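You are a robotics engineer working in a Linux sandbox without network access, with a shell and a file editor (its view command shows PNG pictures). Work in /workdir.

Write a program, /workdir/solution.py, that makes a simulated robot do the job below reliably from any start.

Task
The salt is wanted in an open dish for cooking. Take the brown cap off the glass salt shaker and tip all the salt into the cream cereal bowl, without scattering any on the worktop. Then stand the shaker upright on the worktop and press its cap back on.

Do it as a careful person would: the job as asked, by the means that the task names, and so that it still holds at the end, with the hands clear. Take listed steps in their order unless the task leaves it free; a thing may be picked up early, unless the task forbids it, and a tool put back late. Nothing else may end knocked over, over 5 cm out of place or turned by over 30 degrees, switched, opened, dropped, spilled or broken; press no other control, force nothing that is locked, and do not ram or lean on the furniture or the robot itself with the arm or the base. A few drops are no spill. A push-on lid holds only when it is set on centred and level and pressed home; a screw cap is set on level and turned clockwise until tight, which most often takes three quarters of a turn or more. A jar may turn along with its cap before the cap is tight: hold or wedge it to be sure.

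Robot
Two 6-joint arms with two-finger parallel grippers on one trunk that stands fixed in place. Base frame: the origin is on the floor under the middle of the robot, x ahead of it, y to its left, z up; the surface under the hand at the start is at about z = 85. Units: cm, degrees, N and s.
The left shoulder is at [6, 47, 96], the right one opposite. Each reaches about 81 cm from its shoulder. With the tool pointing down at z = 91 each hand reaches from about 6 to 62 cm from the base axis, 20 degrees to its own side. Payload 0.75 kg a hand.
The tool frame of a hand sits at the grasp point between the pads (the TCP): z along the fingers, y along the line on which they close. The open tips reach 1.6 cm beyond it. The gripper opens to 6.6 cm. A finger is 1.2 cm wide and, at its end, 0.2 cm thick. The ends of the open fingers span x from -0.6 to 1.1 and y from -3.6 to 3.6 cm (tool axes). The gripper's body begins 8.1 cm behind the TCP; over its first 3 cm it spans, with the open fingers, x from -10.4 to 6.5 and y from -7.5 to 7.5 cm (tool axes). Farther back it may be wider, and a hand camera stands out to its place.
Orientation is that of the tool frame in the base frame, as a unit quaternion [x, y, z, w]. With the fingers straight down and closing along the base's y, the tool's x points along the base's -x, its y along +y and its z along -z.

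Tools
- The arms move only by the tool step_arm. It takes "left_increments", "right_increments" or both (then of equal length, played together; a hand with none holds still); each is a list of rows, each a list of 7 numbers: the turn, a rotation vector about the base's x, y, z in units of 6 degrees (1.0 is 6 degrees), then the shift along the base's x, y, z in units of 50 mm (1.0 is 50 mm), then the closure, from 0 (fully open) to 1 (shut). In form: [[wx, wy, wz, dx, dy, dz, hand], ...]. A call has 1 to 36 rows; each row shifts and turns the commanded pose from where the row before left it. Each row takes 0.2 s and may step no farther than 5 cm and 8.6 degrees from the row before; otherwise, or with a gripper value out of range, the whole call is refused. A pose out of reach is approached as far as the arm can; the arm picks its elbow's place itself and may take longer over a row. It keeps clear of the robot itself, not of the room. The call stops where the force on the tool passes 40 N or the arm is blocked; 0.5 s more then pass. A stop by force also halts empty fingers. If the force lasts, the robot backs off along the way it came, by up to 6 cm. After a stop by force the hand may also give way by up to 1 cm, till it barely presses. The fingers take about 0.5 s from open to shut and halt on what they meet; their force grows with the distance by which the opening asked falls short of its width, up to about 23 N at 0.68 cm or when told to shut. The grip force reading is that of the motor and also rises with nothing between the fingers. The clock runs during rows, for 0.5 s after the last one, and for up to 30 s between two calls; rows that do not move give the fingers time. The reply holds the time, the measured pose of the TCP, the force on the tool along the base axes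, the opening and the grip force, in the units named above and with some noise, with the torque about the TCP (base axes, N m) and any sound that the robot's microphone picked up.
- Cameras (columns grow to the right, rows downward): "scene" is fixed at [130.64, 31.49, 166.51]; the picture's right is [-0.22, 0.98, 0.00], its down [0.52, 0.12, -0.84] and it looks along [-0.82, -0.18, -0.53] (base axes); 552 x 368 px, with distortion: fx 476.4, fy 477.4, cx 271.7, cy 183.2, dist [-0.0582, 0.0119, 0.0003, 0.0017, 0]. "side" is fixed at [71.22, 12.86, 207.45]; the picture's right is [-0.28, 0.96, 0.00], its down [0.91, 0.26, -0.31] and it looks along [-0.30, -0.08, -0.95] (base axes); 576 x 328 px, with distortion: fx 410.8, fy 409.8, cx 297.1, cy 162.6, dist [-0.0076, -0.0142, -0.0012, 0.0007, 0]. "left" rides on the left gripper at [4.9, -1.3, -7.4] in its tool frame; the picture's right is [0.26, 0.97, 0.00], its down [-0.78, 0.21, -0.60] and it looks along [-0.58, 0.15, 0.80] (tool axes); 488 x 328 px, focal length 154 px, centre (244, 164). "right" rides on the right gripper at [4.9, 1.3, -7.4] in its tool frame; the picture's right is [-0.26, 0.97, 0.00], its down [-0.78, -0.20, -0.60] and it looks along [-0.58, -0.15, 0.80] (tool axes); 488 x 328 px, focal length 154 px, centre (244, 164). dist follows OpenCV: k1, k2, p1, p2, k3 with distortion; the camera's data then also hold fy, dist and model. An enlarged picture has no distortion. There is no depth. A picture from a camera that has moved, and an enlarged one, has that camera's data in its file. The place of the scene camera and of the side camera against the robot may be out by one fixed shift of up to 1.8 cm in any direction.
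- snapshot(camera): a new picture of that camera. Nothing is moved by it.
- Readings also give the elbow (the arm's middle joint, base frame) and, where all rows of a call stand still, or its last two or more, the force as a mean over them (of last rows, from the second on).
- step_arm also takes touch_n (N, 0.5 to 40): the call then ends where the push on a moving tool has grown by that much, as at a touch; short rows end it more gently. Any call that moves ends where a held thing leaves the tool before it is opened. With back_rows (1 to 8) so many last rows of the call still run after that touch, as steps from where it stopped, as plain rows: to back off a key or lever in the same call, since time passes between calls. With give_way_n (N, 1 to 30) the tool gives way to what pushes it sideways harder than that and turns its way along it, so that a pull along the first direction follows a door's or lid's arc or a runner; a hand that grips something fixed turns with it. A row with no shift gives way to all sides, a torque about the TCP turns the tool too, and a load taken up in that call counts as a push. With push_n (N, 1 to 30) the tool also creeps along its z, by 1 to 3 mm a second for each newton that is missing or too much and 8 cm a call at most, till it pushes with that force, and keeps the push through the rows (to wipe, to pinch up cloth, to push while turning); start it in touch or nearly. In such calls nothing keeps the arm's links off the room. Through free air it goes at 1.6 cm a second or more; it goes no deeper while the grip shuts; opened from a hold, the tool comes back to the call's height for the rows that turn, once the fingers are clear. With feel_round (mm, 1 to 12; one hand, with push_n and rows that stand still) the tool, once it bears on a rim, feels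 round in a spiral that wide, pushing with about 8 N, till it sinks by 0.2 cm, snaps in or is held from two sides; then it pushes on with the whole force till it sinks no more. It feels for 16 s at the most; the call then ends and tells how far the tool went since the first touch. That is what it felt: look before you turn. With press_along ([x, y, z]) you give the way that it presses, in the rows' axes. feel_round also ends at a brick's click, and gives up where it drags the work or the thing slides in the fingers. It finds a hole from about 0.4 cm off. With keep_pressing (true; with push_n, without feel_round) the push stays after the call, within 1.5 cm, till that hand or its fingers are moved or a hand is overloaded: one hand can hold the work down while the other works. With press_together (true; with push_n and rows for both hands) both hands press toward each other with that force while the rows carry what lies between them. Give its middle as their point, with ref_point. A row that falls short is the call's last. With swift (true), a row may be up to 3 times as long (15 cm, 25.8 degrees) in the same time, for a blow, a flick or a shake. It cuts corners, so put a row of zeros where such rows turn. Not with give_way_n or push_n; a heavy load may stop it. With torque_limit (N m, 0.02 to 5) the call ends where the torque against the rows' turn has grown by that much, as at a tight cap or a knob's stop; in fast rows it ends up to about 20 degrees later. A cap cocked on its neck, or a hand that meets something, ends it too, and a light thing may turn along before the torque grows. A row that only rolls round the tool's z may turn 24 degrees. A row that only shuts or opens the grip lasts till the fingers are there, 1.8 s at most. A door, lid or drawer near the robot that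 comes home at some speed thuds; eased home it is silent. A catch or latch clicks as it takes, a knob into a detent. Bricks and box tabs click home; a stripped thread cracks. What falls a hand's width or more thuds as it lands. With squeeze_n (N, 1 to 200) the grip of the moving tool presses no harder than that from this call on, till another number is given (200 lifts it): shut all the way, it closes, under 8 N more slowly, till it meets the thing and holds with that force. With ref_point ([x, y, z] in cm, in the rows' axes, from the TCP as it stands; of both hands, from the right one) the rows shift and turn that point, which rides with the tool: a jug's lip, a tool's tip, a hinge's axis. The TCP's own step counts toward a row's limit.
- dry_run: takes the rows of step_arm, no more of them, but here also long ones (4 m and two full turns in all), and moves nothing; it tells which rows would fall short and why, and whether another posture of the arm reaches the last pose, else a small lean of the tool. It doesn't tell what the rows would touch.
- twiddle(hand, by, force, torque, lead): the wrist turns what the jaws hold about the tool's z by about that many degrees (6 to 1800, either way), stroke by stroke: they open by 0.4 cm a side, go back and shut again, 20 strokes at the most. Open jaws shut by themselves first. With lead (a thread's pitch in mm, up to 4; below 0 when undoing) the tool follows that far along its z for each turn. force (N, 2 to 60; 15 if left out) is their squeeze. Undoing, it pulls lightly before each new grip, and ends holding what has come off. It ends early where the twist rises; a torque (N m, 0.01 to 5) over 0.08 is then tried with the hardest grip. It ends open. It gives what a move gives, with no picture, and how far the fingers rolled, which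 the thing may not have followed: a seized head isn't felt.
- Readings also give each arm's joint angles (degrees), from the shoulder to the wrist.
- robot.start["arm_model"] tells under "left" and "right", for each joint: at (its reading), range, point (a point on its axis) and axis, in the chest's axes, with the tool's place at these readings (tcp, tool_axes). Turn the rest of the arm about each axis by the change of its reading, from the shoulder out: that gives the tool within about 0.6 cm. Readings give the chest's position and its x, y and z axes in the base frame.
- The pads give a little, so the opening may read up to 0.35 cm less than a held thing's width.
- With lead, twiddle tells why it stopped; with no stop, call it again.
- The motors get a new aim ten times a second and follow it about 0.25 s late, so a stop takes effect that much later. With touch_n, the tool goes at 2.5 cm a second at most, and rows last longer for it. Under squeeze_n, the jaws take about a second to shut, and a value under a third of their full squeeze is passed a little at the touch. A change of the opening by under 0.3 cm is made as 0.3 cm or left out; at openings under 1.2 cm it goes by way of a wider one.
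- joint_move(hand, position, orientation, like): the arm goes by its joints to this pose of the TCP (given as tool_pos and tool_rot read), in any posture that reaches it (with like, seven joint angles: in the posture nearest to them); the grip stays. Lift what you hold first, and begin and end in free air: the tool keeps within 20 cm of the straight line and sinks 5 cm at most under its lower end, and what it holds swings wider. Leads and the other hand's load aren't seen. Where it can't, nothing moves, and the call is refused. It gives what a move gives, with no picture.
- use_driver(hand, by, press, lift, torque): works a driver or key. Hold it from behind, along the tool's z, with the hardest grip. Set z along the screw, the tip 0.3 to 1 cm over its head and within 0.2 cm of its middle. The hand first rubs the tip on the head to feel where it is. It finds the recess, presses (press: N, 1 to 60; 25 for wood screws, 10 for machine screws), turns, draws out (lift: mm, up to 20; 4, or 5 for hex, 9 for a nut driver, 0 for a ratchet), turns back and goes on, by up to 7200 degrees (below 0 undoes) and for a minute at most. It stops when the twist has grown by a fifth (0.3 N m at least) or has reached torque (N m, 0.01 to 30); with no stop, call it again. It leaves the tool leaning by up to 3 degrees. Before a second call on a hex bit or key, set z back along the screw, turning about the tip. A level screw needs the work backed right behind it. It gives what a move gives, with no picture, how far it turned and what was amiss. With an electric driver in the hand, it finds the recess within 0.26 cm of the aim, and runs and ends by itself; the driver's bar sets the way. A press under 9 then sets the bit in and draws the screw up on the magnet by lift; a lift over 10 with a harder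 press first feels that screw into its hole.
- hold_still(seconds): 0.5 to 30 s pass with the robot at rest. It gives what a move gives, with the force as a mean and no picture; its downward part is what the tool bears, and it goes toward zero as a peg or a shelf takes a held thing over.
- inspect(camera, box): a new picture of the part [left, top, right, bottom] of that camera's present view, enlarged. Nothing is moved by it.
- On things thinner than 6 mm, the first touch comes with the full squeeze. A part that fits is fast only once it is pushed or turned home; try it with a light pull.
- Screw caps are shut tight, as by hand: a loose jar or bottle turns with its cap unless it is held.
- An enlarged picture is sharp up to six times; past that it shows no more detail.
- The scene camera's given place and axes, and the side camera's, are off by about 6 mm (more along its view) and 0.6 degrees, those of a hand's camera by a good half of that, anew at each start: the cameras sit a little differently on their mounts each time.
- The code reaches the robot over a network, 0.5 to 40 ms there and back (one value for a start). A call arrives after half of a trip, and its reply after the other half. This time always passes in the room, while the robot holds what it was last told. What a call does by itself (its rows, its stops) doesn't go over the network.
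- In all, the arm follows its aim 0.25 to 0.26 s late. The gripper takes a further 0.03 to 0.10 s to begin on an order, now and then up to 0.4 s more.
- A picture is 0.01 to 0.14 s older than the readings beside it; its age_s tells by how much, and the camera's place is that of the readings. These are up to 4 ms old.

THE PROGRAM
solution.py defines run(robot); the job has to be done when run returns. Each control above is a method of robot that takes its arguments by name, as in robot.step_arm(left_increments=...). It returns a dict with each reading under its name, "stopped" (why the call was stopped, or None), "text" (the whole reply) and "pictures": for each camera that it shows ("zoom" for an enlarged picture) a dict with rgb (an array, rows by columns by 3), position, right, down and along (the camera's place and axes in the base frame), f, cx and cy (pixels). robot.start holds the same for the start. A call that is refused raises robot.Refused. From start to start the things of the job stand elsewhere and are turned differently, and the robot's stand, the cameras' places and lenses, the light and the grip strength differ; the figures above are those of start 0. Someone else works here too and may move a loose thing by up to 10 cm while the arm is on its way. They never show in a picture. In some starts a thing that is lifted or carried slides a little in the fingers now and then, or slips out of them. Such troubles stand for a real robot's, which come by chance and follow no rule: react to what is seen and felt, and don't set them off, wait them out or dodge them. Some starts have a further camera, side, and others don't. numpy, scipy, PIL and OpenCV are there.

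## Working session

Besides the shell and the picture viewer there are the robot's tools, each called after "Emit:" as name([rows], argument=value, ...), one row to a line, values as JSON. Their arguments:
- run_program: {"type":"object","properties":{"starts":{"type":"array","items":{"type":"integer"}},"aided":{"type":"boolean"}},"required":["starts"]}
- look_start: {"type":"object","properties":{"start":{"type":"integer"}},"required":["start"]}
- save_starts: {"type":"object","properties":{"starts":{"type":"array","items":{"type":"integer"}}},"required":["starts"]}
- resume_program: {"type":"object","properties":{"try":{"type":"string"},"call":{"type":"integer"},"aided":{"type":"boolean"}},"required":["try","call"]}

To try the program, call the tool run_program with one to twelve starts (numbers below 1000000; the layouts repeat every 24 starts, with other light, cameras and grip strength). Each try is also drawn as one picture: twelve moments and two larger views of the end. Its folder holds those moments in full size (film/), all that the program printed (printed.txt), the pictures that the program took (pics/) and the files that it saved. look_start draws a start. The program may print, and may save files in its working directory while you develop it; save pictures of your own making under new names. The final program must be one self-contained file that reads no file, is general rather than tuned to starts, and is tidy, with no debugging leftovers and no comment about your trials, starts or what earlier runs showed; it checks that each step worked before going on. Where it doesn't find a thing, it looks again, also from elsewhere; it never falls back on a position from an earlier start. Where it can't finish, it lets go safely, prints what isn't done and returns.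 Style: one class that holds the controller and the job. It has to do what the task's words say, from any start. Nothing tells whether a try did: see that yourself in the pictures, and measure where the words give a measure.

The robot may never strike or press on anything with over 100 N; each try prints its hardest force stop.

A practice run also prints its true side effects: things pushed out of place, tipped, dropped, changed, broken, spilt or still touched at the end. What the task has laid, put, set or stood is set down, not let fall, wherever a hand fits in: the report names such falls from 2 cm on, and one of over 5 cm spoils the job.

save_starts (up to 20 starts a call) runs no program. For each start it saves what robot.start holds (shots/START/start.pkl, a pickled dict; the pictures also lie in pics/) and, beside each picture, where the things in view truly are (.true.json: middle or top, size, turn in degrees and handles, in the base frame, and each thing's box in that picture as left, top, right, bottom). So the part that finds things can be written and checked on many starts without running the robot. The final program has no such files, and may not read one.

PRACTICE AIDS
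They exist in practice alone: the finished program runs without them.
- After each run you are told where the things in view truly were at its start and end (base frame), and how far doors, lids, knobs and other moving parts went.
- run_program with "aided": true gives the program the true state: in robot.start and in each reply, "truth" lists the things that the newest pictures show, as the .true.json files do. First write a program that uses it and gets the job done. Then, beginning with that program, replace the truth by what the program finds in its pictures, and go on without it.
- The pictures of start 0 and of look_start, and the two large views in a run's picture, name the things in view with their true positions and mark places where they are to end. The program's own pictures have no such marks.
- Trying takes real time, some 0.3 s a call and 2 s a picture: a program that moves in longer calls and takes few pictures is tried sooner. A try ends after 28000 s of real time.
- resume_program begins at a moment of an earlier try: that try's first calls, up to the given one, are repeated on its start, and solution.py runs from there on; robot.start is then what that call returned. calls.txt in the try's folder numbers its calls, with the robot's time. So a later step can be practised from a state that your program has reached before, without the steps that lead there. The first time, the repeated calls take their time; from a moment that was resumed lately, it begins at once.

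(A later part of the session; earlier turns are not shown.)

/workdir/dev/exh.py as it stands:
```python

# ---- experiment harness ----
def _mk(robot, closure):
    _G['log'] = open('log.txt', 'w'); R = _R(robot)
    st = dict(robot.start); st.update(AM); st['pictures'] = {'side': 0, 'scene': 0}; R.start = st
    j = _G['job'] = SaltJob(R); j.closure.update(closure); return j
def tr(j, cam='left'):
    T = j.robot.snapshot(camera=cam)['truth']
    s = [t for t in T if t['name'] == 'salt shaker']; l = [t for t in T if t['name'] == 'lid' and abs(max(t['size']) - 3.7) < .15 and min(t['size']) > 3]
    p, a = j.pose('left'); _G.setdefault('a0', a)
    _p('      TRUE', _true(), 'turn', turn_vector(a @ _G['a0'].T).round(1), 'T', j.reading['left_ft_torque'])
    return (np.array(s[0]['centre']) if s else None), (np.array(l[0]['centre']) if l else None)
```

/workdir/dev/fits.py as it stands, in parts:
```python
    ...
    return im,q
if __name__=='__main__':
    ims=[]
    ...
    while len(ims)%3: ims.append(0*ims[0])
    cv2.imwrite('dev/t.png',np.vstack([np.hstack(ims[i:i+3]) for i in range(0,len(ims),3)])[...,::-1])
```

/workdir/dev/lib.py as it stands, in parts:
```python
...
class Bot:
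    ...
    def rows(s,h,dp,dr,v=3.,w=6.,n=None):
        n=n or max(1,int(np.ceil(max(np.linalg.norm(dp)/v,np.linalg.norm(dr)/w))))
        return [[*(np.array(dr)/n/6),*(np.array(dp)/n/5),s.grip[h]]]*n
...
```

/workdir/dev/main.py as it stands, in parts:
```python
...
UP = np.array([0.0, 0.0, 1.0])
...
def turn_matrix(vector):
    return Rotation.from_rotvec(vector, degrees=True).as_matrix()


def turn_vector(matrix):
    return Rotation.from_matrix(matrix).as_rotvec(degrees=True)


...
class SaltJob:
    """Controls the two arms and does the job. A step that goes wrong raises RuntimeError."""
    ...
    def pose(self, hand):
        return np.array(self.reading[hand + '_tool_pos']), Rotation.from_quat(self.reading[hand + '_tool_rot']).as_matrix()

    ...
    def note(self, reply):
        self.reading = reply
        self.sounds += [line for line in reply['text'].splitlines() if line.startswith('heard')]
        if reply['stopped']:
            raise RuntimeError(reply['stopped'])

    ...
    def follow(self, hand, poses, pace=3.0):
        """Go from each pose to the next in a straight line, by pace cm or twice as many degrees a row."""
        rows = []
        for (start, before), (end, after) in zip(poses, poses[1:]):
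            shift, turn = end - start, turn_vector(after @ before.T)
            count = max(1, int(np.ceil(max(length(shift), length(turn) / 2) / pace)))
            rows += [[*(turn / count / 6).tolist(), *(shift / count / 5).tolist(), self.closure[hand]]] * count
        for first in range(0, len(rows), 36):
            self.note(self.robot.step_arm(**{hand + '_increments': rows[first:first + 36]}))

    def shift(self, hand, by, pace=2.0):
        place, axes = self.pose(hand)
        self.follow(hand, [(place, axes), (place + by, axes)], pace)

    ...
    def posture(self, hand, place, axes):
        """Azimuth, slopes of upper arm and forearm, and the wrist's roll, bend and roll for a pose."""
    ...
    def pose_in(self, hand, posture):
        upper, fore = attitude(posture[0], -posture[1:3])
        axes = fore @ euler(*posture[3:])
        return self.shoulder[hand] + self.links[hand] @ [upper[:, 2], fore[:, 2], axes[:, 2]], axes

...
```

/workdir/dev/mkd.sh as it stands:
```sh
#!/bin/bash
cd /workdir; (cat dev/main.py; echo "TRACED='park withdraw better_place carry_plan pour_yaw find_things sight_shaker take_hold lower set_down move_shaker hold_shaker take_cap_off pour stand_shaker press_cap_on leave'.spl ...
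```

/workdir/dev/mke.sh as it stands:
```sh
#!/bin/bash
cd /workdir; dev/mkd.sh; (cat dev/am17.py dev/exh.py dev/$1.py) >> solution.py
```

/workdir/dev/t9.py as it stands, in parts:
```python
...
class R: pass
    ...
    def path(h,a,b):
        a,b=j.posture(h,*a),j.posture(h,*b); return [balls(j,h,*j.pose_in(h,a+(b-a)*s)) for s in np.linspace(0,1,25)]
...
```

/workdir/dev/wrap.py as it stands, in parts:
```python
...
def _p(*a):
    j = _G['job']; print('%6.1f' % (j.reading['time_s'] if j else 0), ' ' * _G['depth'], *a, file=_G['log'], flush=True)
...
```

```bash
cd /workdir && cut -c1-220 runs/017_start1/log.txt | head -24; echo; cut -c1-220 runs/017_start4/log.txt | head -70; grep -h -E "heard" runs/017_start[23]/log.txt | cut -c1-150
```

```text
   0.0  > hold_shaker
   0.0   > find_things
   0.0      #1 SCAN rim_shape 0.80 [46.8 -3.2] 0.37 [25.4 10.1] 0.34 [ 71.3 -47.3] | salt[52.0, 10.7, 90.2]/0 cere[47.5, -2.1, 88.4]/0 lid[52.0, 10.7, 96.0]/0
   0.0      #1 SCAN capped_shape 0.56 [52.5  9.9] 0.53 [25.8  1.2] 0.52 [26.1 -4.8] | salt[52.0, 10.7, 90.2]/0 cere[47.5, -2.1, 88.4]/0 lid[52.0, 10.7, 96.0]/0
   0.0      #2 FIT0 capped_shape [52.15  9.82 96.14] [1.1 0.9] d [-0.35 -0.08  0.14] q 0.32 | salt[52.0, 10.7, 90.2]/0 cere[47.5, -2.1, 88.4]/0 lid[52.0, 10.7, 96.0]/0
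   0.0      #3 FIT1 capped_shape [25.85  1.01 95.99] [0.7 0.3] d [ 0.05 -0.19 -0.01] q 0.42 | salt[52.0, 10.7, 90.2]/0 cere[47.5, -2.1, 88.4]/0 lid[52.0, 10.7, 96.0]/0
   0.0      #4 SCAN rim_shape 0.84 [46.1 -2.1] 0.53 [ 27.5 -37.1] 0.51 [52.  -5.3] | salt[52.0, 10.7, 90.2]/0 cere[47.5, -2.1, 88.4]/0 lid[52.0, 10.7, 96.0]/0
   0.0    > park left
   0.0       #5 step l n=15 [ 28.21  44.04 117.38] q [  7. -21.  89.   1. 113.   7.] F [11. -2. 13.] w 6.6
   5.0       #6 step l n=1 [ 27.99  44.15 117.05] q [  7. -22.  90.   0. 112.   7.] F [12.  0. 13.] w 6.6
   5.8    > park right
   5.8       #7 step r n=10 [ 25.19 -25.73 118.21] q [ 48.  -9.  76.   0. 113.  48.] F [ 7. 11. 13.] w 6.6
   8.3       #8 step r n=1 [ 24.99 -26.   117.97] q [ 48. -10.  78.   0. 112.  48.] F [ 8. 10. 11.] w 6.6
   9.0   > better_place
   9.0   > take_hold right 18.0 (7.1, 15.0, 6.6)
   9.0    > sight_shaker right 18.0
   9.0       #9 step r n=15 [ 18.15  -2.11 104.49] q [ 94.  10.  94. -53.  70.  92.] F [-1.  1.  5.] w 6.6
  12.6       #10 step r n=1 [ 18.04  -1.74 103.54] q [ 94.  11.  94. -53.  69.  92.] F [  1. -16.  -2.] w 6.6
  13.4       #11 SCAN capped_shape 0.12 [36.5  7.8] 0.10 [32.3  6.3] 0.09 [36.8  0.6] | salt[52.0, 10.7, 90.2]/0 cere[47.5, -2.1, 88.4]/0 lid[52.0, 10.7, 96.0]/0
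  13.4     ! sight_shaker RuntimeError('the right camera does not show the shaker')
  13.4    ! take_hold RuntimeError('the right camera does not show the shaker')
  13.4   ! hold_shaker RuntimeError('the right camera does not show the shaker')
  13.4  Traceback (most recent call last):
  File "solution.py", line 817, in run

   0.0  > hold_shaker
   0.0   > find_things
   0.0      #1 SCAN rim_shape 0.81 [ 38.7 -14. ] 0.39 [27.2 14. ] 0.35 [ 57.3 -46.2] | salt[57.2, 10.0, 90.2]/0 cere[39.9, -13.9, 88.4]/0 lid[57.2, 10.0, 96.0]/0
   0.0      #1 SCAN capped_shape 0.58 [55.8  9.9] 0.39 [ 32.4 -43.8] 0.32 [ 27.9 -43.8] | salt[57.2, 10.0, 90.2]/0 cere[39.9, -13.9, 88.4]/0 lid[57.2, 10.0, 96.0]/0
   0.0      #2 FIT0 capped_shape [55.84 10.16 95.98] [ 0.5 -0.1] d [ 0.04  0.26 -0.02] q 0.57 | salt[57.2, 10.0, 90.2]/0 cere[39.9, -13.9, 88.4]/0 lid[57.2, 10.0, 96.0]/0
   0.0      #3 SCAN rim_shape 0.83 [ 39.4 -11.9] 0.36 [ 44.3 -16.5] 0.33 [ 40.1 -27.3] | salt[57.2, 10.0, 90.2]/0 cere[39.9, -13.9, 88.4]/0 lid[57.2, 10.0, 96.0]/0
   0.0    > park left
   0.0       #4 step l n=15 [ 28.22  44.16 117.49] q [  7. -21.  89.   1. 113.   7.] F [11. -3. 13.] w 6.61
   4.8       #5 step l n=1 [ 27.97  44.16 116.95] q [  7. -22.  91.   0. 112.   7.] F [11.  1. 12.] w 6.61
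   5.5    > park right
   5.5       #6 step r n=8 [ 25.11 -25.69 118.03] q [ 48.  -9.  77.   0. 113.  48.] F [ 8. 10. 11.] w 6.61
   7.7       #7 step r n=1 [ 24.94 -26.07 117.94] q [ 48. -10.  78.   0. 112.  48.] F [ 8.  9. 11.] w 6.61
   8.4   > better_place
   8.4    = better_place [44.7   9.95 96.  ]
   8.4   > move_shaker [44.7   9.95 96.  ]
   8.4    > carry_plan [44.7   9.95 96.  ]
   8.4     = carry_plan ['left', -6.473992435509771, -6.473992435509771]
   8.4    > take_hold left -6.473992435509771 (7.1, 15.0, 6.6)
   8.4     > sight_shaker left -6.473992435509771
   8.4        #8 step l n=18 [ 47.45  11.31 103.57] q [ 53.  16.  88. -49.  48.  71.] F [-10.  14.  -2.] w 6.61
  12.6        #9 step l n=1 [ 47.8   10.68 103.93] q [ 52.  16.  86. -47.  48.  68.] F [-13.  14.  -5.] w 6.61
  13.3        #10 SCAN capped_shape 0.77 [56.6  9.8] 0.34 [60.8  9.8] 0.18 [49.7 13.1] | salt[57.2, 10.0, 90.2]/0 cere[39.9, -13.9, 88.4]/0 lid[57.2, 10.0, 96.0]/0
  13.3        #11 FIT1 capped_shape [56.92  9.85 96.06] [0.4 2.2] d [0.28 0.1  0.06] q 0.73 | salt[57.2, 10.0, 90.2]/0 cere[39.9, -13.9, 88.4]/0 lid[57.2, 10.0, 96.0]/0
  13.3        #12 SCAN rim_shape 0.85 [ 38.4 -14. ] 0.35 [37.7  8. ] 0.34 [ 57.3 -45.9] | salt[57.2, 10.0, 90.2]/0 cere[39.9, -13.9, 88.4]/0 lid[57.2, 10.0, 96.0]/0
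  13.3        #12 SCAN capped_shape 0.58 [55.8  9.9] 0.39 [ 32.4 -43.5] 0.33 [ 32.7 -35.7] | salt[57.2, 10.0, 90.2]/0 cere[39.9, -13.9, 88.4]/0 lid[57.2, 10.0, 96.0]/0
  13.3        #13 FIT2 capped_shape [55.83 10.15 95.93] [ 0.4 -0.2] d [ 0.03  0.25 -0.07] q 0.55 | salt[57.2, 10.0, 90.2]/0 cere[39.9, -13.9, 88.4]/0 lid[57.2, 10.0, 96.0]/0
  13.3      = sight_shaker (array([56.92,  9.85, 96.06]), array([0.01, 0.04, 1.  ]))
  13.3       #14 step l n=5 [ 47.88  10.63 104.02] q [ 52.  16.  86. -47.  48.  68.] F [-10.  13.  -4.] w 6.61
  16.1       #15 step l n=9 [51.63 10.36 95.69] q [  52.   29.   99. -108.   46.  132.] F [ 3. -4.  6.] w 6.61
  18.5       #16 step l n=1 [51.5  10.54 95.18] q [  52.   29.  100. -109.   46.  133.] F [ 3. -3.  4.] w 6.61
  19.2       #18 FIT3 capped_shape [56.91 10.05 95.96] [-0.   2.4] d [-0.01  0.2  -0.11] q 0.65 | salt[57.2, 10.0, 90.2]/0 cere[39.9, -13.9, 88.4]/0 lid[57.2, 10.0, 96.0]/0
  19.2       #19 step l n=3 [53.58 10.6  91.92] q [  50.   35.   97. -111.   46.  135.] F [-12.  13.   4.] w 6.61
  20.4       #20 step l n=1 [53.94 10.29 92.42] q [  50.   35.   96. -112.   45.  136.] F [-10.  10.   3.] w 6.61
  21.2       #22 FIT4 capped_shape [56.81 10.13 96.  ] [-0.2  2.5] d [-0.1   0.07  0.04] q 0.64 | salt[57.2, 10.0, 90.2]/0 cere[39.9, -13.9, 88.4]/0 lid[57.2, 10.0, 96.0]/0
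  21.2       #23 step l n=2 [56.58  9.88 92.23] q [  48.   38.   90. -112.   43.  134.] F [-12.  13.   4.] w 6.61
  22.2       #24 step l n=1 [56.62  9.84 92.23] q [  48.   38.   90. -112.   43.  134.] F [-1.  1.  4.] w 6.61
  23.0       #25 step l n=1 [56.63  9.93 92.24] q [  48.   38.   90. -112.   43.  134.] F [ 4. -3.  4.] w 6.61
  23.7       #27 FIT5 capped_shape [56.75 10.14 96.  ] [-0.3  2.3] d [-0.05  0.02 -0.  ] q 0.67 | salt[57.2, 10.0, 90.2]/0 cere[39.9, -13.9, 88.4]/0 lid[57.2, 10.0, 96.0]/0
  23.7       #28 step l n=1 [56.52 10.05 91.9 ] q [  48.   38.   90. -112.   43.  134.] F [ 6. -5.  2.] w 6.61
  24.6       #29 step l n=1 [56.54 10.12 92.03] q [  48.   38.   90. -113.   44.  134.] F [ 6. -6.  2.] w 6.61
  25.3       #31 FIT6 capped_shape [56.75 10.15 95.98] [-0.3  2.3] d [-0.    0.   -0.01] q 0.65 | salt[57.2, 10.0, 90.2]/0 cere[39.9, -13.9, 88.4]/0 lid[57.2, 10.0, 96.0]/0
  25.3       #32 step l n=5 [56.52 10.12 92.01] q [  48.   38.   91. -113.   44.  134.] F [ 2. -2.  2.] w 3.78
  27.2      #33 step l n=3 [56.27 10.37 92.51] q [  48.   37.   91. -108.   42.  128.] F [ -0.  -0. -11.] w 3.78
  28.3      #34 step l n=3 [56.46 10.1  95.44] q [  48.   34.   90. -108.   42.  127.] F [ -2.   2. -11.] w 3.78
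  29.4      #36 FIT7 capped_shape [56.73 10.31 99.41] [0.1 2.2] d [ 0.01  0.21 -0.  ] q 0.66 | salt[57.2, 10.1, 93.6]/0 cere[39.9, -13.9, 88.4]/0 lid[57.2, 10.1, 99.4]/0
  29.4    > set_down left [45.78  9.65 96.06] [-0.    0.04  1.  ] -6.473992435509771
  29.4       #37 step l n=6 [45.78  9.37 97.31] q [  60.   24.  106. -105.   53.  133.] F [  9. -15.  -1.] w 3.5
  31.3       #38 step l n=1 [45.59  9.55 97.3 ] q [  60.   24.  106. -106.   54.  134.] F [  8. -11.   4.] w 3.5
  32.0       #39 step l n=1 [45.56  9.51 97.27] q [  60.   24.  106. -106.   54.  134.] F [ 3. -3. 15.] w 3.5
  32.7       #40 step l n=3 [45.23  9.66 91.96] q [  60.   29.  107. -105.   53.  137.] F [ 0. -1. -1.] w 0.0 stopped in row 3 (left hand): the held thing left the tool; the commanded pose is now the measured one
  34.4     ! set_down RuntimeError('stopped in row 3 (left hand): the held thing left the tool; the commanded pose is now the measured one')
  34.4    ! move_shaker RuntimeError('stopped in row 3 (left hand): the held thing left the tool; the commanded pose is now the measured one')
  34.4   ! hold_shaker RuntimeError('stopped in row 3 (left hand): the held thing left the tool; the commanded pose is now the measured one')
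  34.4  Traceback (most recent call last):
  File "solution.py", line 817, in run
    try: job.run()
         ~~~~~~~^^
  File "solution.py", line 758, in run
    self.hold_shaker()
    ~~~~~~~~~~~~~~~~^^
  File "solution.py", line 806, in g
    r = f(self, *a, **k)
  File "solution.py", line 674, in hold_shaker
    self.move_shaker(goal)
    ~~~~~~~~~~~~~~~~^^^^^^
  File "solution.py", line 806, in g
    r = f(self, *a, **k)
  File "solution.py", line 665, in move_shaker
    self.set_down(hand, goal + self.offset[hand], turn_matrix((end_yaw - yaw) * UP) @ axis, end_yaw)
    ~~~~~~~~~~~~~^^^^^^^^^^^^^^^^^^^^^^^^^^^^^^^^^^^^^^^^^^^^^^^^^^^^^^^^^^^^^^^^^^^^^^^^^^^^^^^^^^^
  92.1     #99 step l n=11 [ 42.17  14.27 100.12] q [  22.   28.   80.   59.   87. -109.] F [ 1. -1. -9.] w 3.48 heard: pop
 155.9     #158 step l n=2 [42.93 14.03 95.06] q [  22.   33.   82.   60.   83. -116.] F [ 2. -0. 18.] w 3.48 heard: snap
  51.9     #66 step l n=11 [ 48.32  13.59 102.57] q [  18.   38.   64.   67.   90. -101.] F [-2. -1. -8.] w 3.54 heard: pop
 113.7     #126 step l n=3 [48.2  13.15 98.17] q [  19.   38.   70.   66.   85. -110.] F [ 3.  1. 15.] w 3.52 heard: snap
```

```bash
cd /workdir && ls runs/017_start4/film runs/017_start4/pics | head -50; cat runs/017_start4/printed.txt
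```

```text
runs/017_start4/film:
00_0s.png
01_1s.png
02_1s.png
03_8s.png
04_13s.png
05_18s.png
06_18s.png
07_24s.png
08_29s.png
09_34s.png
10_34s.png
11_34s.png

runs/017_start4/pics:
000_left.json
000_left.png
000_right.json
000_right.png
000_scene.json
000_scene.png
000_side.json
000_side.png
001_side.json
001_side.png
002_zoom.json
002_zoom.png
003_scene.json
003_scene.png
012_left.json
012_left.png
013_zoom.json
013_zoom.png
014_side.json
014_side.png
015_zoom.json
015_zoom.png
020_left.json
020_left.png
021_zoom.json
021_zoom.png
024_left.json
024_left.png
025_zoom.json
025_zoom.png
030_left.json
030_left.png
031_zoom.json
031_zoom.png
034_left.json
EXC RuntimeError: stopped in row 3 (left hand): the held thing left the tool; the commanded pose is now the measured one
```

View /workdir/runs/017_start4/film.png

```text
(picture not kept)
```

```bash
cd /workdir && cat > dev/e4.py <<'E'
def run(robot):
    j = _mk(robot, dict(left=1, right=0))
    _p(robot.start['text']); tr(j); tr(j, 'scene')
E
dev/mke.sh e4
```

```text
(no output)
```

Emit:
resume_program(try="017_start4", call=37, aided=true)

```text
start 4: the program ran to its end; ended at 31 s after 2 calls; force stops 0; side effects: salt shaker/cap is still touched; picture: runs/018_start4/film.png
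truly, at the start (base frame, cm): salt shaker middle [57.2, 10.0, 90.2], turned 100.0 degrees; cereal bowl middle [39.9, -13.9, 88.4], turned -75.0 degrees; middle worktop top [60.0, -1.0, 85.0], turned -90.0 degrees; lid middle [57.2, 10.0, 96.0], turned 100.0 degrees
truly, at the end (base frame, cm): salt shaker middle [47.7, 9.2, 90.2], turned 91.0 degrees; cereal bowl middle [39.9, -13.9, 88.4], turned -75.0 degrees; middle worktop top [60.0, -1.0, 85.0], turned -90.0 degrees; lid middle [47.7, 9.2, 96.1], turned 91.0 degrees; cutlery drawer middle [51.5, -12.0, 68.8], slid to 0.0 (shut 0.0, open 40.0); right plus key middle [39.0, 45.6, 85.7], slid to -0.0 (shut 0.0, open 0.2); right minus key middle [39.0, 49.8, 85.7], slid to -0.0 (shut 0.0, open 0.2); grill control flap middle [33.2, 41.4, 71.2], turned to -0.0 degrees (shut 0.0, open 42.0)
truly, parts that move: right plus key slides from 0 (shut) to 2 (open) mm: -0 at the start, -0 to -0 on the way, -0 at the end; right minus key slides from 0 (shut) to 2 (open) mm: -0 at the start, -0 to -0 on the way, -0 at the end; right ring button slides from 0 (shut) to 2 (open) mm: -0 at the start, -0 to -0 on the way, -0 at the end; cutlery drawer slides from 0 (shut) to 400 (open) mm: 0 at the start, 0 to 0 on the way, 0 at the end; grill control flap turns from 0 (shut) to 42 (open) degrees: -0 at the start, -0 to -0 on the way, -0 at the end
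```

```bash
cd /workdir && cat runs/018_start4/log.txt | cut -c1-200 | grep -v right_; ls runs/018_start4/pics | tail -5
```

```text
  31.3  time_s: 31.3
left_tool_pos: [45.79, 9.37, 97.34]
left_tool_rot: [0.033, 0.78, -0.053, 0.622]
left_ft_force: [10.4, -16.0, -0.3]
left_ft_torque: [0.08, 0.3, -0.34]
left_gripper_width: 3.5
left_finger_force: 31.0
left_joint angles: [59.8, 24.1, 0.0, 105.9, -105.4, 53.4, 133.2]
left_elbow: [14.89, 31.7, 121.02]
left joints allow a turn about the tool's z of: [300.0, -40.0]
chest position: [-0.0, 0.0, 96.02]
chest axes: [[1.0, 0.0, 0.0], [0.0, 1.0, 0.0], [0.0, 0.0, 1.0]]
  31.3        TRUE salt[47.7, 9.2, 90.2]/0 cere[39.9, -13.9, 88.4]/0 lid[47.7, 9.2, 96.1]/0 turn [0. 0. 0.] T [0.08, 0.3, -0.34]
  31.3        TRUE salt[47.7, 9.2, 90.2]/0 cere[39.9, -13.9, 88.4]/0 lid[47.7, 9.2, 96.1]/0 turn [0. 0. 0.] T [0.08, 0.3, -0.34]
044_left.json
044_left.png
045_scene.json
045_scene.png
```

```bash
cd /workdir && cat > dev/fr.py <<'E'
import sys,pickle; sys.path.insert(0,'dev')
from main import *
np.set_printoptions(precision=2,suppress=True,linewidth=200)
import matplotlib; matplotlib.use('Agg'); import matplotlib.pyplot as plt
def load(run):
    M=pickle.load(open(f'runs/{run}/moves.pkl','rb'))
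    class R: start=dict(M[0][1],pictures={})
    j=SaltJob(R); out={}
    for h in ('left','right'):
        j.reading=M[0][1]; p,a=j.pose(h); rows=[]; qprev=j.posture(h,p,a)
        for k,r in M[1:]:
            inc=k.get(h+'_increments')
            if not inc: continue
            for row in inc:
                p=p+5*np.array(row[3:6]); a=turn_matrix(6*np.array(row[:3]))@a
            j.reading=r
            if r['stopped']: p,a=j.pose(h)
            qc=j.posture(h,p,a); qm=j.posture(h,*j.pose(h))
            rows.append(np.r_[qc,qm,qm-qprev,r['time_s'],r[h+'_ft_force'],p-j.pose(h)[0]]); qprev=qm
        out[h]=np.array(rows)
    return out
if __name__=='__main__':
    fig,ax=plt.subplots(4,6,figsize=(20,12)); n=0
    for run in sys.argv[1:]:
        for h,D in load(run).items():
            def J(q): return np.c_[q[:,0],q[:,1],q[:,2]-q[:,1],q[:,3:6]]
            lag=J(D[:,:6])-J(D[:,6:12]); dq=J(D[:,12:18]); lag=(lag+180)%360-180
            for i in range(6):
                ax[n,i].scatter(np.arcsinh(dq[:,i]*10),lag[:,i],c=D[:,18],s=10); ax[n,i].set_title(f'{run} {h} j{i}'); ax[n,i].grid(); ax[n,i].set_ylim(np.median(lag[:,i])-3,np.median(lag[:,i])+3)
            n+=1
    plt.tight_layout(); plt.savefig('dev/t.png',dpi=75)
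E
python dev/fr.py 017_start2 017_start3
```

```text
Traceback (most recent call last):
  File "/workdir/dev/fr.py", line 4, in <module>
    import matplotlib; matplotlib.use('Agg'); import matplotlib.pyplot as plt
    ^^^^^^^^^^^^^^^^^
ModuleNotFoundError: No module named 'matplotlib'
```

```bash
cd /workdir && python - <<'E'
s=open('dev/fr.py').read()
s=s.replace("import matplotlib; matplotlib.use('Agg'); import matplotlib.pyplot as plt\n","")
s=s[:s.index("if __name__")]+'''def J(q): return np.c_[q[:,0],q[:,1],q[:,2]-q[:,1],q[:,3:6]]
if __name__=='__main__':
    im=np.full((260*4,250*6,3),255,np.uint8); n=0
    for run in sys.argv[1:]:
        for h,D in load(run).items():
            lag=J(D[:,:6])-J(D[:,6:12]); dq=J(D[:,12:18]); lag=(lag+180)%360-180
            for i in range(6):
                m=np.median(lag[:,i]); ox,oy=250*i+125,260*n+130
                for g in range(-3,4): cv2.line(im,(ox-120,oy+40*g),(ox+120,oy+40*g),(210,210,210))
                cv2.line(im,(ox,oy-120),(ox,oy+120),(210,210,210))
                for x,y,t in zip(np.arcsinh(dq[:,i]*10),np.clip(lag[:,i]-m,-3.1,3.1),D[:,18]/D[-1,18]): cv2.circle(im,(int(ox+x*17),int(oy-40*y)),2,(int(255*(1-t)),0,int(255*t)),-1)
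                cv2.putText(im,f'{run[4:]} {h} j{i} {m:.1f}',(ox-120,oy-110),0,.45,(0,0,0))
            n+=1
    cv2.imwrite('dev/t.png',im)
'''
open('dev/fr.py','w').write(s)
E
python dev/fr.py 017_start2 017_start3
```

```text
(no output)
```

View /workdir/dev/t.png

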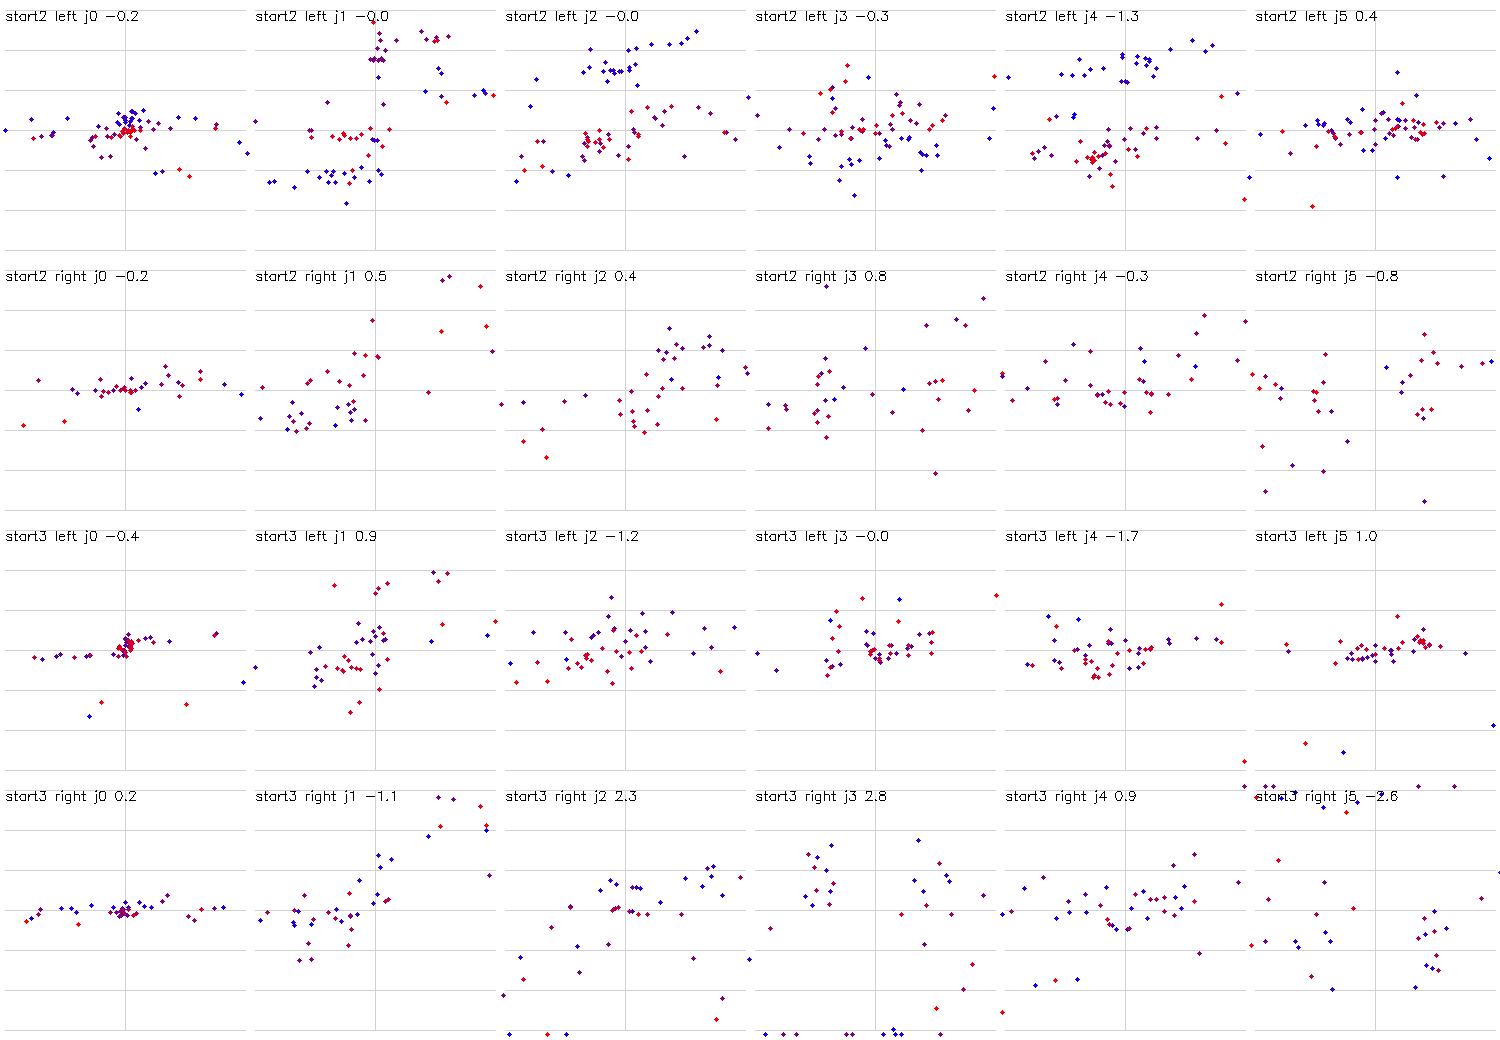

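```bash
cd /workdir && cat > dev/fr2.py <<'E'
import sys,pickle; sys.path.insert(0,'dev')
from main import *
np.set_printoptions(precision=2,suppress=True,linewidth=200)
A=np.eye(6); A[2,1]=1   # joint -> posture
Ai=np.linalg.inv(A)
def jac(j,h,q):
    p,a=j.pose_in(h,q); C=[]
    for i in range(6):
        p2,a2=j.pose_in(h,q+0.01*A[:,i]); C.append(np.r_[(p2-p)/100,np.radians(turn_vector(a2@a.T))]/np.radians(0.01))
    return np.array(C).T
def load(run):
    M=pickle.load(open(f'runs/{run}/moves.pkl','rb'))
    class R: start=dict(M[0][1],pictures={})
    j=SaltJob(R); out={}
    for h in ('left','right'):
        rows=[]; prev=M[0][1]
        for k,r in M[1:]:
            inc=k.get(h+'_increments')
            if inc:
                j.reading=prev; p,a=j.pose(h); q0=j.posture(h,p,a); t0=jac(j,h,q0).T@np.r_[prev[h+'_ft_force'],prev[h+'_ft_torque']]
                for row in inc:
                    p=p+5*np.array(row[3:6]); a=turn_matrix(6*np.array(row[:3]))@a
                qc=j.posture(h,p,a); j.reading=r; q1=j.posture(h,*j.pose(h)); t1=jac(j,h,q1).T@np.r_[r[h+'_ft_force'],r[h+'_ft_torque']]
                rows.append(np.r_[Ai@(qc-q0),Ai@(q1-q0),t0,t1,r['time_s']])
            prev=r
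        out[h]=np.array(rows)
    return out
if __name__=='__main__':
    im=np.full((260*4,250*6,3),255,np.uint8); n=0; S=[3,8,5,.8,.8,.3]
    for run in sys.argv[1:]:
        for h,D in load(run).items():
            dc,dq,t0,t1=D[:,:6],D[:,6:12],D[:,12:18],D[:,18:24]
            small=np.abs(dc).max(1)<4
            print(run,h,'K',np.array([np.median(((t1-t0)/(dc-dq))[small&(np.abs(dc-dq)[:,i]>0.15),i]) for i in range(6)]),
                  'f+',np.array([np.median(t1[dq[:,i]>0.3,i]) for i in range(6)]),'f-',np.array([np.median(t1[dq[:,i]<-0.3,i]) for i in range(6)]))
            for i in range(6):
                ox,oy=250*i+125,260*n+130
                for g in range(-1,2): cv2.line(im,(ox-120,oy+100*g),(ox+120,oy+100*g),(210,210,210))
                cv2.line(im,(ox,oy-120),(ox,oy+120),(210,210,210))
                for x,y,t in zip(np.arcsinh(dq[:,i]*10),np.clip(t1[:,i]/S[i],-1.2,1.2),D[:,-1]/D[-1,-1]): cv2.circle(im,(int(ox+x*17),int(oy-100*y)),2,(int(255*(1-t)),0,int(255*t)),-1)
                cv2.putText(im,f'{run[4:]} {h} j{i} {S[i]}',(ox-120,oy-110),0,.45,(0,0,0))
            n+=1
    cv2.imwrite('dev/t.png',im)
E
python dev/fr2.py 017_start2 017_start3
```

```text
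017_start2 left K [ 0.48 -2.82 -2.85 -0.3  -1.34 -0.08] f+ [ 0.08 -2.06 -2.34  0.71 -0.79 -0.02] f- [ 0.29  1.89  3.28 -0.56  0.14  0.  ]
017_start2 right K [ 0.97 -2.21 -2.46 -0.05 -0.6  -0.02] f+ [-0.46 -2.86 -3.25  0.28  0.29  0.08] f- [-0.8   2.35  2.66  0.13  1.55  0.01]
017_start3 left K [-4.62 -3.52 -3.21  0.03  0.21 -0.12] f+ [-0.38 -0.09 -3.54 -0.34  1.82 -0.04] f- [ 1.49  1.56  2.97 -0.74 -0.68  0.04]
017_start3 right K [ 0.72 -2.44 -1.66  0.   -0.39  0.02] f+ [-1.43 -2.59 -3.1   0.26  0.09  0.08] f- [ 0.07  1.87  2.28 -0.27  0.8   0.01]
```

View /workdir/dev/t.png

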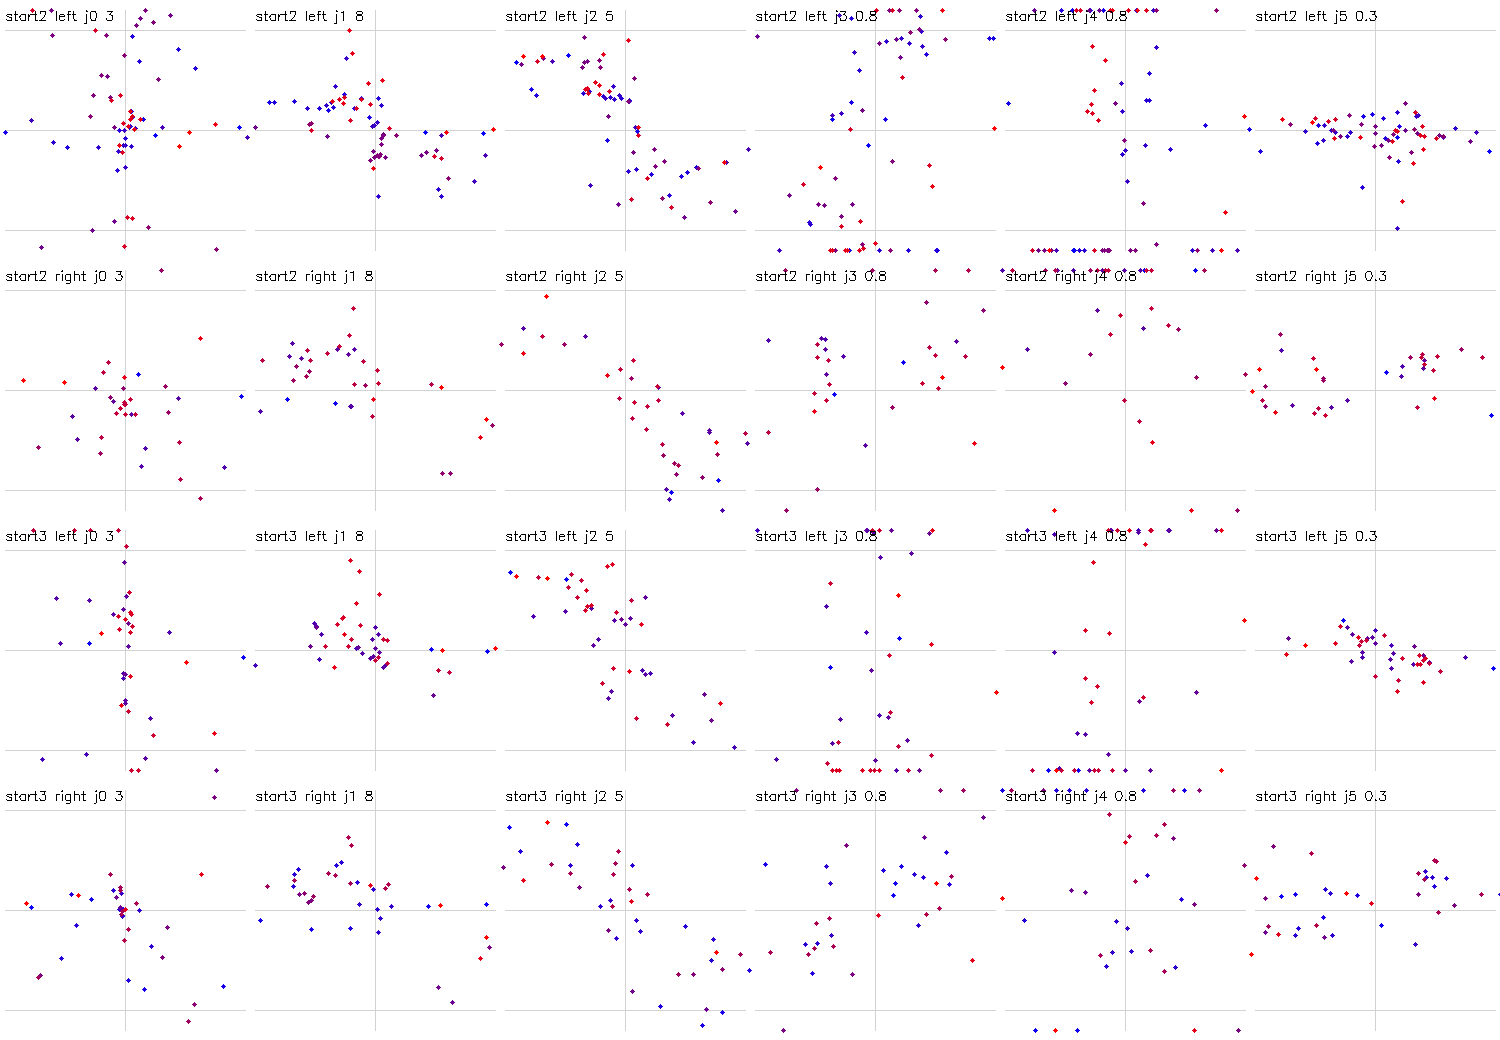

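```bash
cd /workdir && cat > dev/fr3.py <<'E'
import sys; sys.path.insert(0,'dev')
from fr2 import *
for run in sys.argv[1:]:
    for h,D in load(run).items():
        dc,dq=D[:,:6],D[:,6:12]; small=(np.abs(dc).max(1)<5)
        res=[]
        for i in range(6):
            best=[]
            for d in np.arange(0,1.6,0.05):
                x=0; e=[]
                for c,m in zip(dc[:,i],dq[:,i]):
                    pred=x+c-np.clip(x+c,-d,d); e.append(pred-m)
                    x=np.sign(m)*d if abs(m)>0.1+0.1*d else np.clip(x+c-m,-d,d)
                best.append((np.mean(np.minimum(np.abs(np.array(e)[small]),.5)),d))
            res.append((min(best)[1],min(best)[0],best[0][0]))
        print(run,h,small.sum(),' | '.join('d%.2f e%.2f/%.2f'%r for r in res))
D=load(sys.argv[1])['left']
for r in D[-45:]: print('%.1f'%r[-1],r[:6],r[6:12])
E
python dev/fr3.py 017_start2 017_start3 017_start4 2>&1 | grep -v Warn | head -60
```

```text
017_start2 left 52 d0.20 e0.07/0.11 | d1.25 e0.11/0.17 | d0.40 e0.14/0.21 | d0.25 e0.21/0.25 | d0.30 e0.13/0.19 | d0.05 e0.20/0.21
017_start2 right 20 d0.15 e0.06/0.07 | d0.90 e0.16/0.23 | d0.70 e0.19/0.29 | d0.40 e0.31/0.36 | d0.15 e0.17/0.21 | d0.10 e0.36/0.37
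017_start3 left 36 d0.20 e0.04/0.08 | d1.15 e0.12/0.19 | d0.30 e0.17/0.24 | d0.25 e0.13/0.20 | d0.30 e0.16/0.21 | d0.60 e0.13/0.15
017_start3 right 22 d0.10 e0.05/0.07 | d0.90 e0.12/0.21 | d0.55 e0.14/0.19 | d0.20 e0.32/0.39 | d0.30 e0.14/0.21 | d0.20 e0.34/0.39
017_start4 left 14 d0.35 e0.05/0.12 | d1.55 e0.13/0.21 | d0.25 e0.11/0.16 | d0.15 e0.27/0.32 | d0.15 e0.20/0.26 | d0.25 e0.28/0.31
017_start4 right 1 d0.95 e0.11/0.11 | d1.15 e0.33/0.33 | d1.15 e0.46/0.46 | d0.10 e0.05/0.17 | d1.40 e0.30/0.30 | d0.70 e0.40/0.40
39.7 [0. 0. 0. 0. 0. 0.] [ 0.   -0.   -0.14 -0.39  0.02  0.57]
41.2 [0. 0. 0. 0. 0. 0.] [-0.   -0.01  0.07 -0.35 -0.02  0.66]
43.6 [-12.54  18.46  -0.14 -13.5    9.4   19.35] [-12.29  17.    -0.38 -13.45   8.81  19.37]
50.3 [ 67.96  36.3   15.73 -85.13  33.96 105.68] [ 67.98  33.99  20.15 -84.84  37.27 103.07]
51.0 [-0.02  2.32 -4.42 -0.3  -3.31  2.61] [ 0.46  2.44 -3.47 -0.6  -2.73  2.74]
75.3 [ -7.21 -58.03  35.48 -48.64 -10.79 107.2 ] [ -6.86 -57.69  34.21 -49.33  -9.97 107.08]
76.2 [-0.34 -0.34  1.27  0.69 -0.82  0.12] [-0.33 -0.81  1.67  0.16 -0.41  0.29]
78.0 [0. 0. 0. 0. 0. 0.] [-0.07  0.05 -0.04  0.21 -0.21  0.  ]
79.5 [  0.85   2.57 -22.61  -7.88  -7.86  14.11] [  0.73   0.75 -22.48  -7.76  -8.24  13.96]
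80.2 [ 0.13  1.82 -0.13 -0.11  0.39  0.15] [ 0.1   1.89 -0.45 -0.17 -0.11  0.6 ]
81.5 [-4.03  0.81 -5.84 -1.08 -5.94  2.47] [-3.88  1.02 -5.92 -0.97 -5.57  2.2 ]
82.2 [-0.15 -0.21  0.08 -0.11 -0.37  0.27] [-0.13  0.07 -0.12 -0.08 -0.17  0.08]
82.9 [-0.02 -0.28  0.2  -0.03 -0.2   0.19] [-0.07 -0.01  0.05  0.02 -0.06  0.04]
84.2 [-3.47  0.08 -1.25 -1.58 -3.66 -0.07] [-3.46  0.04 -0.59 -1.35 -3.88  0.3 ]
84.9 [-0.01  0.04 -0.65 -0.23  0.22 -0.37] [ 0.07  0.04 -0.53 -0.35 -0.12  0.  ]
85.6 [-0.08 -0.   -0.12  0.12  0.35 -0.37] [ 0.15  0.05 -0.54 -0.51  0.03 -0.37]
86.5 [-0.31  0.04  0.91  0.76  0.32 -0.27] [-0.1   0.02  0.28  0.66  0.32 -0.56]
87.2 [-0.21  0.02  0.63  0.09  0.    0.28] [-0.19 -0.03  0.51  0.57  0.13  0.41]
87.9 [-0.03  0.05  0.12 -0.48 -0.13 -0.13] [-0.31 -0.    0.3   0.1  -0.   -0.22]
88.8 [ 0.33  0.25 -0.28 -0.22 -0.28  0.12] [-0.13  0.02  0.06 -0.49 -0.15  0.13]
89.5 [ 0.46  0.23 -0.34  0.27 -0.13 -0.02] [ 0.34  0.03  0.02  0.12 -0.1  -0.09]
90.2 [ 0.12  0.2  -0.36  0.15 -0.03  0.07] [ 0.25  0.03 -0.21 -0.08  0.06 -0.  ]
92.1 [0. 0. 0. 0. 0. 0.] [-0.    0.16 -0.2   0.11 -0.1   0.1 ]
94.8 [-0.64  4.21  4.03  0.41  3.69 -7.42] [-0.37  3.75  3.75  0.2   3.63 -7.18]
96.6 [11.41 -4.51  7.7   3.46 10.92  3.16] [11.16 -2.1   7.57  3.15 10.85  2.74]
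97.3 [ 0.25 -2.41  0.12  0.32  0.07  0.42] [ 0.18 -2.4   0.45  0.4   0.31  0.51]
145.1 [-11.58   4.32  -8.93  -3.79 -11.58  -1.95] [-11.36   2.56  -8.73  -3.41 -11.3   -1.61]
145.9 [-0.22  1.76 -0.2  -0.38 -0.28 -0.35] [-0.27  1.7  -0.11 -0.2  -0.3  -0.78]
147.1 [ 0.11 -2.17  0.95  0.4  -1.06  2.  ] [ 0.02  0.09  0.04  0.01 -0.86  1.9 ]
148.0 [ 0.1  -2.27  0.91  0.4  -0.2   0.1 ] [-0.   -2.04  0.78  0.13 -0.7   0.53]
148.7 [ 0.1  -0.23  0.13  0.27  0.49 -0.43] [ 0.05 -0.2   0.17  0.24  0.17 -0.51]
149.7 [-0.15 -0.12 -0.62  0.85 -0.51  0.38] [-0.01 -0.13  0.09  1.24  0.02  0.15]
150.4 [-0.13  0.02 -0.71 -0.39 -0.53  0.23] [-0.02 -0.09 -0.44 -0.34 -0.33  0.18]
151.2 [-0.11  0.1  -0.27 -0.05 -0.21  0.05] [-0.09 -0.03 -0.41 -0.09 -0.23  0.12]
152.3 [ 0.07 -0.47 -0.41 -0.05 -0.41  0.79] [-0.01 -0.3  -0.45 -0.11 -0.34  0.91]
153.2 [ 0.07 -0.49 -0.39 -0.06 -0.4   0.78] [ 0.04 -0.39 -0.51 -0.07 -0.45  0.79]
154.1 [ 0.07 -0.5  -0.36 -0.06 -0.4   0.77] [ 0.02 -0.59 -0.21  0.01 -0.3   0.73]
155.0 [ 0.07 -0.52 -0.34 -0.06 -0.39  0.77] [ 0.04 -0.04 -0.27 -0.6  -0.34  0.46]
155.9 [ 0.07 -0.52 -0.33 -0.07 -0.39  0.77] [ 0.1  -0.17 -0.17 -0.68 -0.1   0.87]
156.9 [ 0.07 -0.53 -0.32 -0.07 -0.37  0.77] [ 0.06 -0.22  0.02 -0.28 -0.08  0.25]
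157.8 [-0.12  0.92  0.63  0.11  0.68 -1.41] [ 0.03  0.04 -0.21 -0.24 -0.14 -0.55]
159.5 [0. 0. 0. 0. 0. 0.] [-0.03 -0.32  0.09  1.5   0.08 -0.1 ]
161.8 [ 10.25   2.57  17.39   2.35  19.13 -11.41] [ 10.09  -0.01  17.06   2.66  18.74 -11.34]
172.8 [   3.6    55.18  -25.57   56.07    9.69 -112.23] [   2.18   52.02  -19.1    57.74   14.69 -110.18]
173.7 [ 1.42  3.16 -6.47 -1.67 -5.01 -2.05] [ 1.2   3.32 -6.49 -1.25 -4.36 -2.  ]
```

```bash
cd /workdir && cat > dev/e5.py <<'E'
def run(robot):
    j = _mk(robot, dict(left=1, right=1 - 4.8 / 6.6)); h = 'left'
    A = np.eye(6); A[2, 1] = 1; Ai = np.linalg.inv(A)
    def Q(): return Ai @ j.posture(h, *j.pose(h))
    j.shift(h, 4 * UP); j.note(j.robot.hold_still(seconds=2))
    for i, st in ((0, .2), (1, .5), (2, .4), (3, .4), (4, .3)):
        for s in (3, 1, 1, -1, -1, -1, -1, -1, -1, 1, 1, 1):
            q0 = Q(); q = j.posture(h, *j.pose(h)); p0 = j.pose(h)[0]
            j.follow(h, [j.pose_in(h, q), j.pose_in(h, q + s * st * A[:, i])]); q1 = Q()
            j.follow(h, [j.pose(h)] * 2); q2 = Q()
            j.follow(h, [j.pose(h)] * 2); q3 = Q()
            _p('J', i, '%.2f' % (s * st), q1 - q0, q2 - q1, q3 - q2)
E
dev/mke.sh e5
```

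```text
(no output)
```

Emit:
resume_program(try="013_start0", call=172)

```text
start 0: the program ran to its end; ended at 288 s after 182 calls; force stops 0; side effects: salt shaker/cap is still touched; picture: runs/019_start0/film.png
truly, at the start (base frame, cm): salt shaker middle [50.5, -4.8, 90.2], turned 1.0 degrees; cereal bowl middle [42.5, -18.7, 88.4], turned -103.0 degrees; middle worktop top [60.0, -11.0, 85.0], turned -90.0 degrees; lid middle [50.5, -4.8, 96.0], turned 1.0 degrees; right ring button middle [39.0, 44.0, 85.7], slid to -0.0 (shut 0.0, open 0.2); right minus key middle [39.0, 39.8, 85.7], slid to -0.0 (shut 0.0, open 0.2); right plus key middle [39.0, 35.6, 85.7], slid to -0.0 (shut 0.0, open 0.2); left plus key middle [39.0, 67.6, 85.7], slid to -0.0 (shut 0.0, open 0.2); left minus key middle [39.0, 71.8, 85.7], slid to -0.0 (shut 0.0, open 0.2); left ring button middle [39.0, 76.0, 85.7], slid to -0.0 (shut 0.0, open 0.2); lid middle [39.5, 88.4, 106.8], turned -18.0 degrees
truly, at the end (base frame, cm): salt shaker middle [42.6, 2.0, 90.2], turned -3.0 degrees; cereal bowl middle [42.5, -18.7, 88.4], turned -103.0 degrees; middle worktop top [60.0, -11.0, 85.0], turned -90.0 degrees; lid middle [43.0, 2.2, 104.0], turned -2.0 degrees; right plus key middle [39.0, 35.6, 85.7], slid to -0.0 (shut 0.0, open 0.2); right minus key middle [39.0, 39.8, 85.7], slid to -0.0 (shut 0.0, open 0.2); right ring button middle [39.0, 44.0, 85.7], slid to -0.0 (shut 0.0, open 0.2)
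truly, parts that move: right ring button slides from 0 (shut) to 2 (open) mm: -0 at the start, -0 to -0 on the way, -0 at the end; right minus key slides from 0 (shut) to 2 (open) mm: -0 at the start, -0 to -0 on the way, -0 at the end; right plus key slides from 0 (shut) to 2 (open) mm: -0 at the start, -0 to -0 on the way, -0 at the end; left plus key slides from 0 (shut) to 2 (open) mm: -0 at the start, -0 to -0 on the way, -0 at the end; left minus key slides from 0 (shut) to 2 (open) mm: -0 at the start, -0 to -0 on the way, -0 at the end; left ring button slides from 0 (shut) to 2 (open) mm: -0 at the start, -0 to -0 on the way, -0 at the end
```

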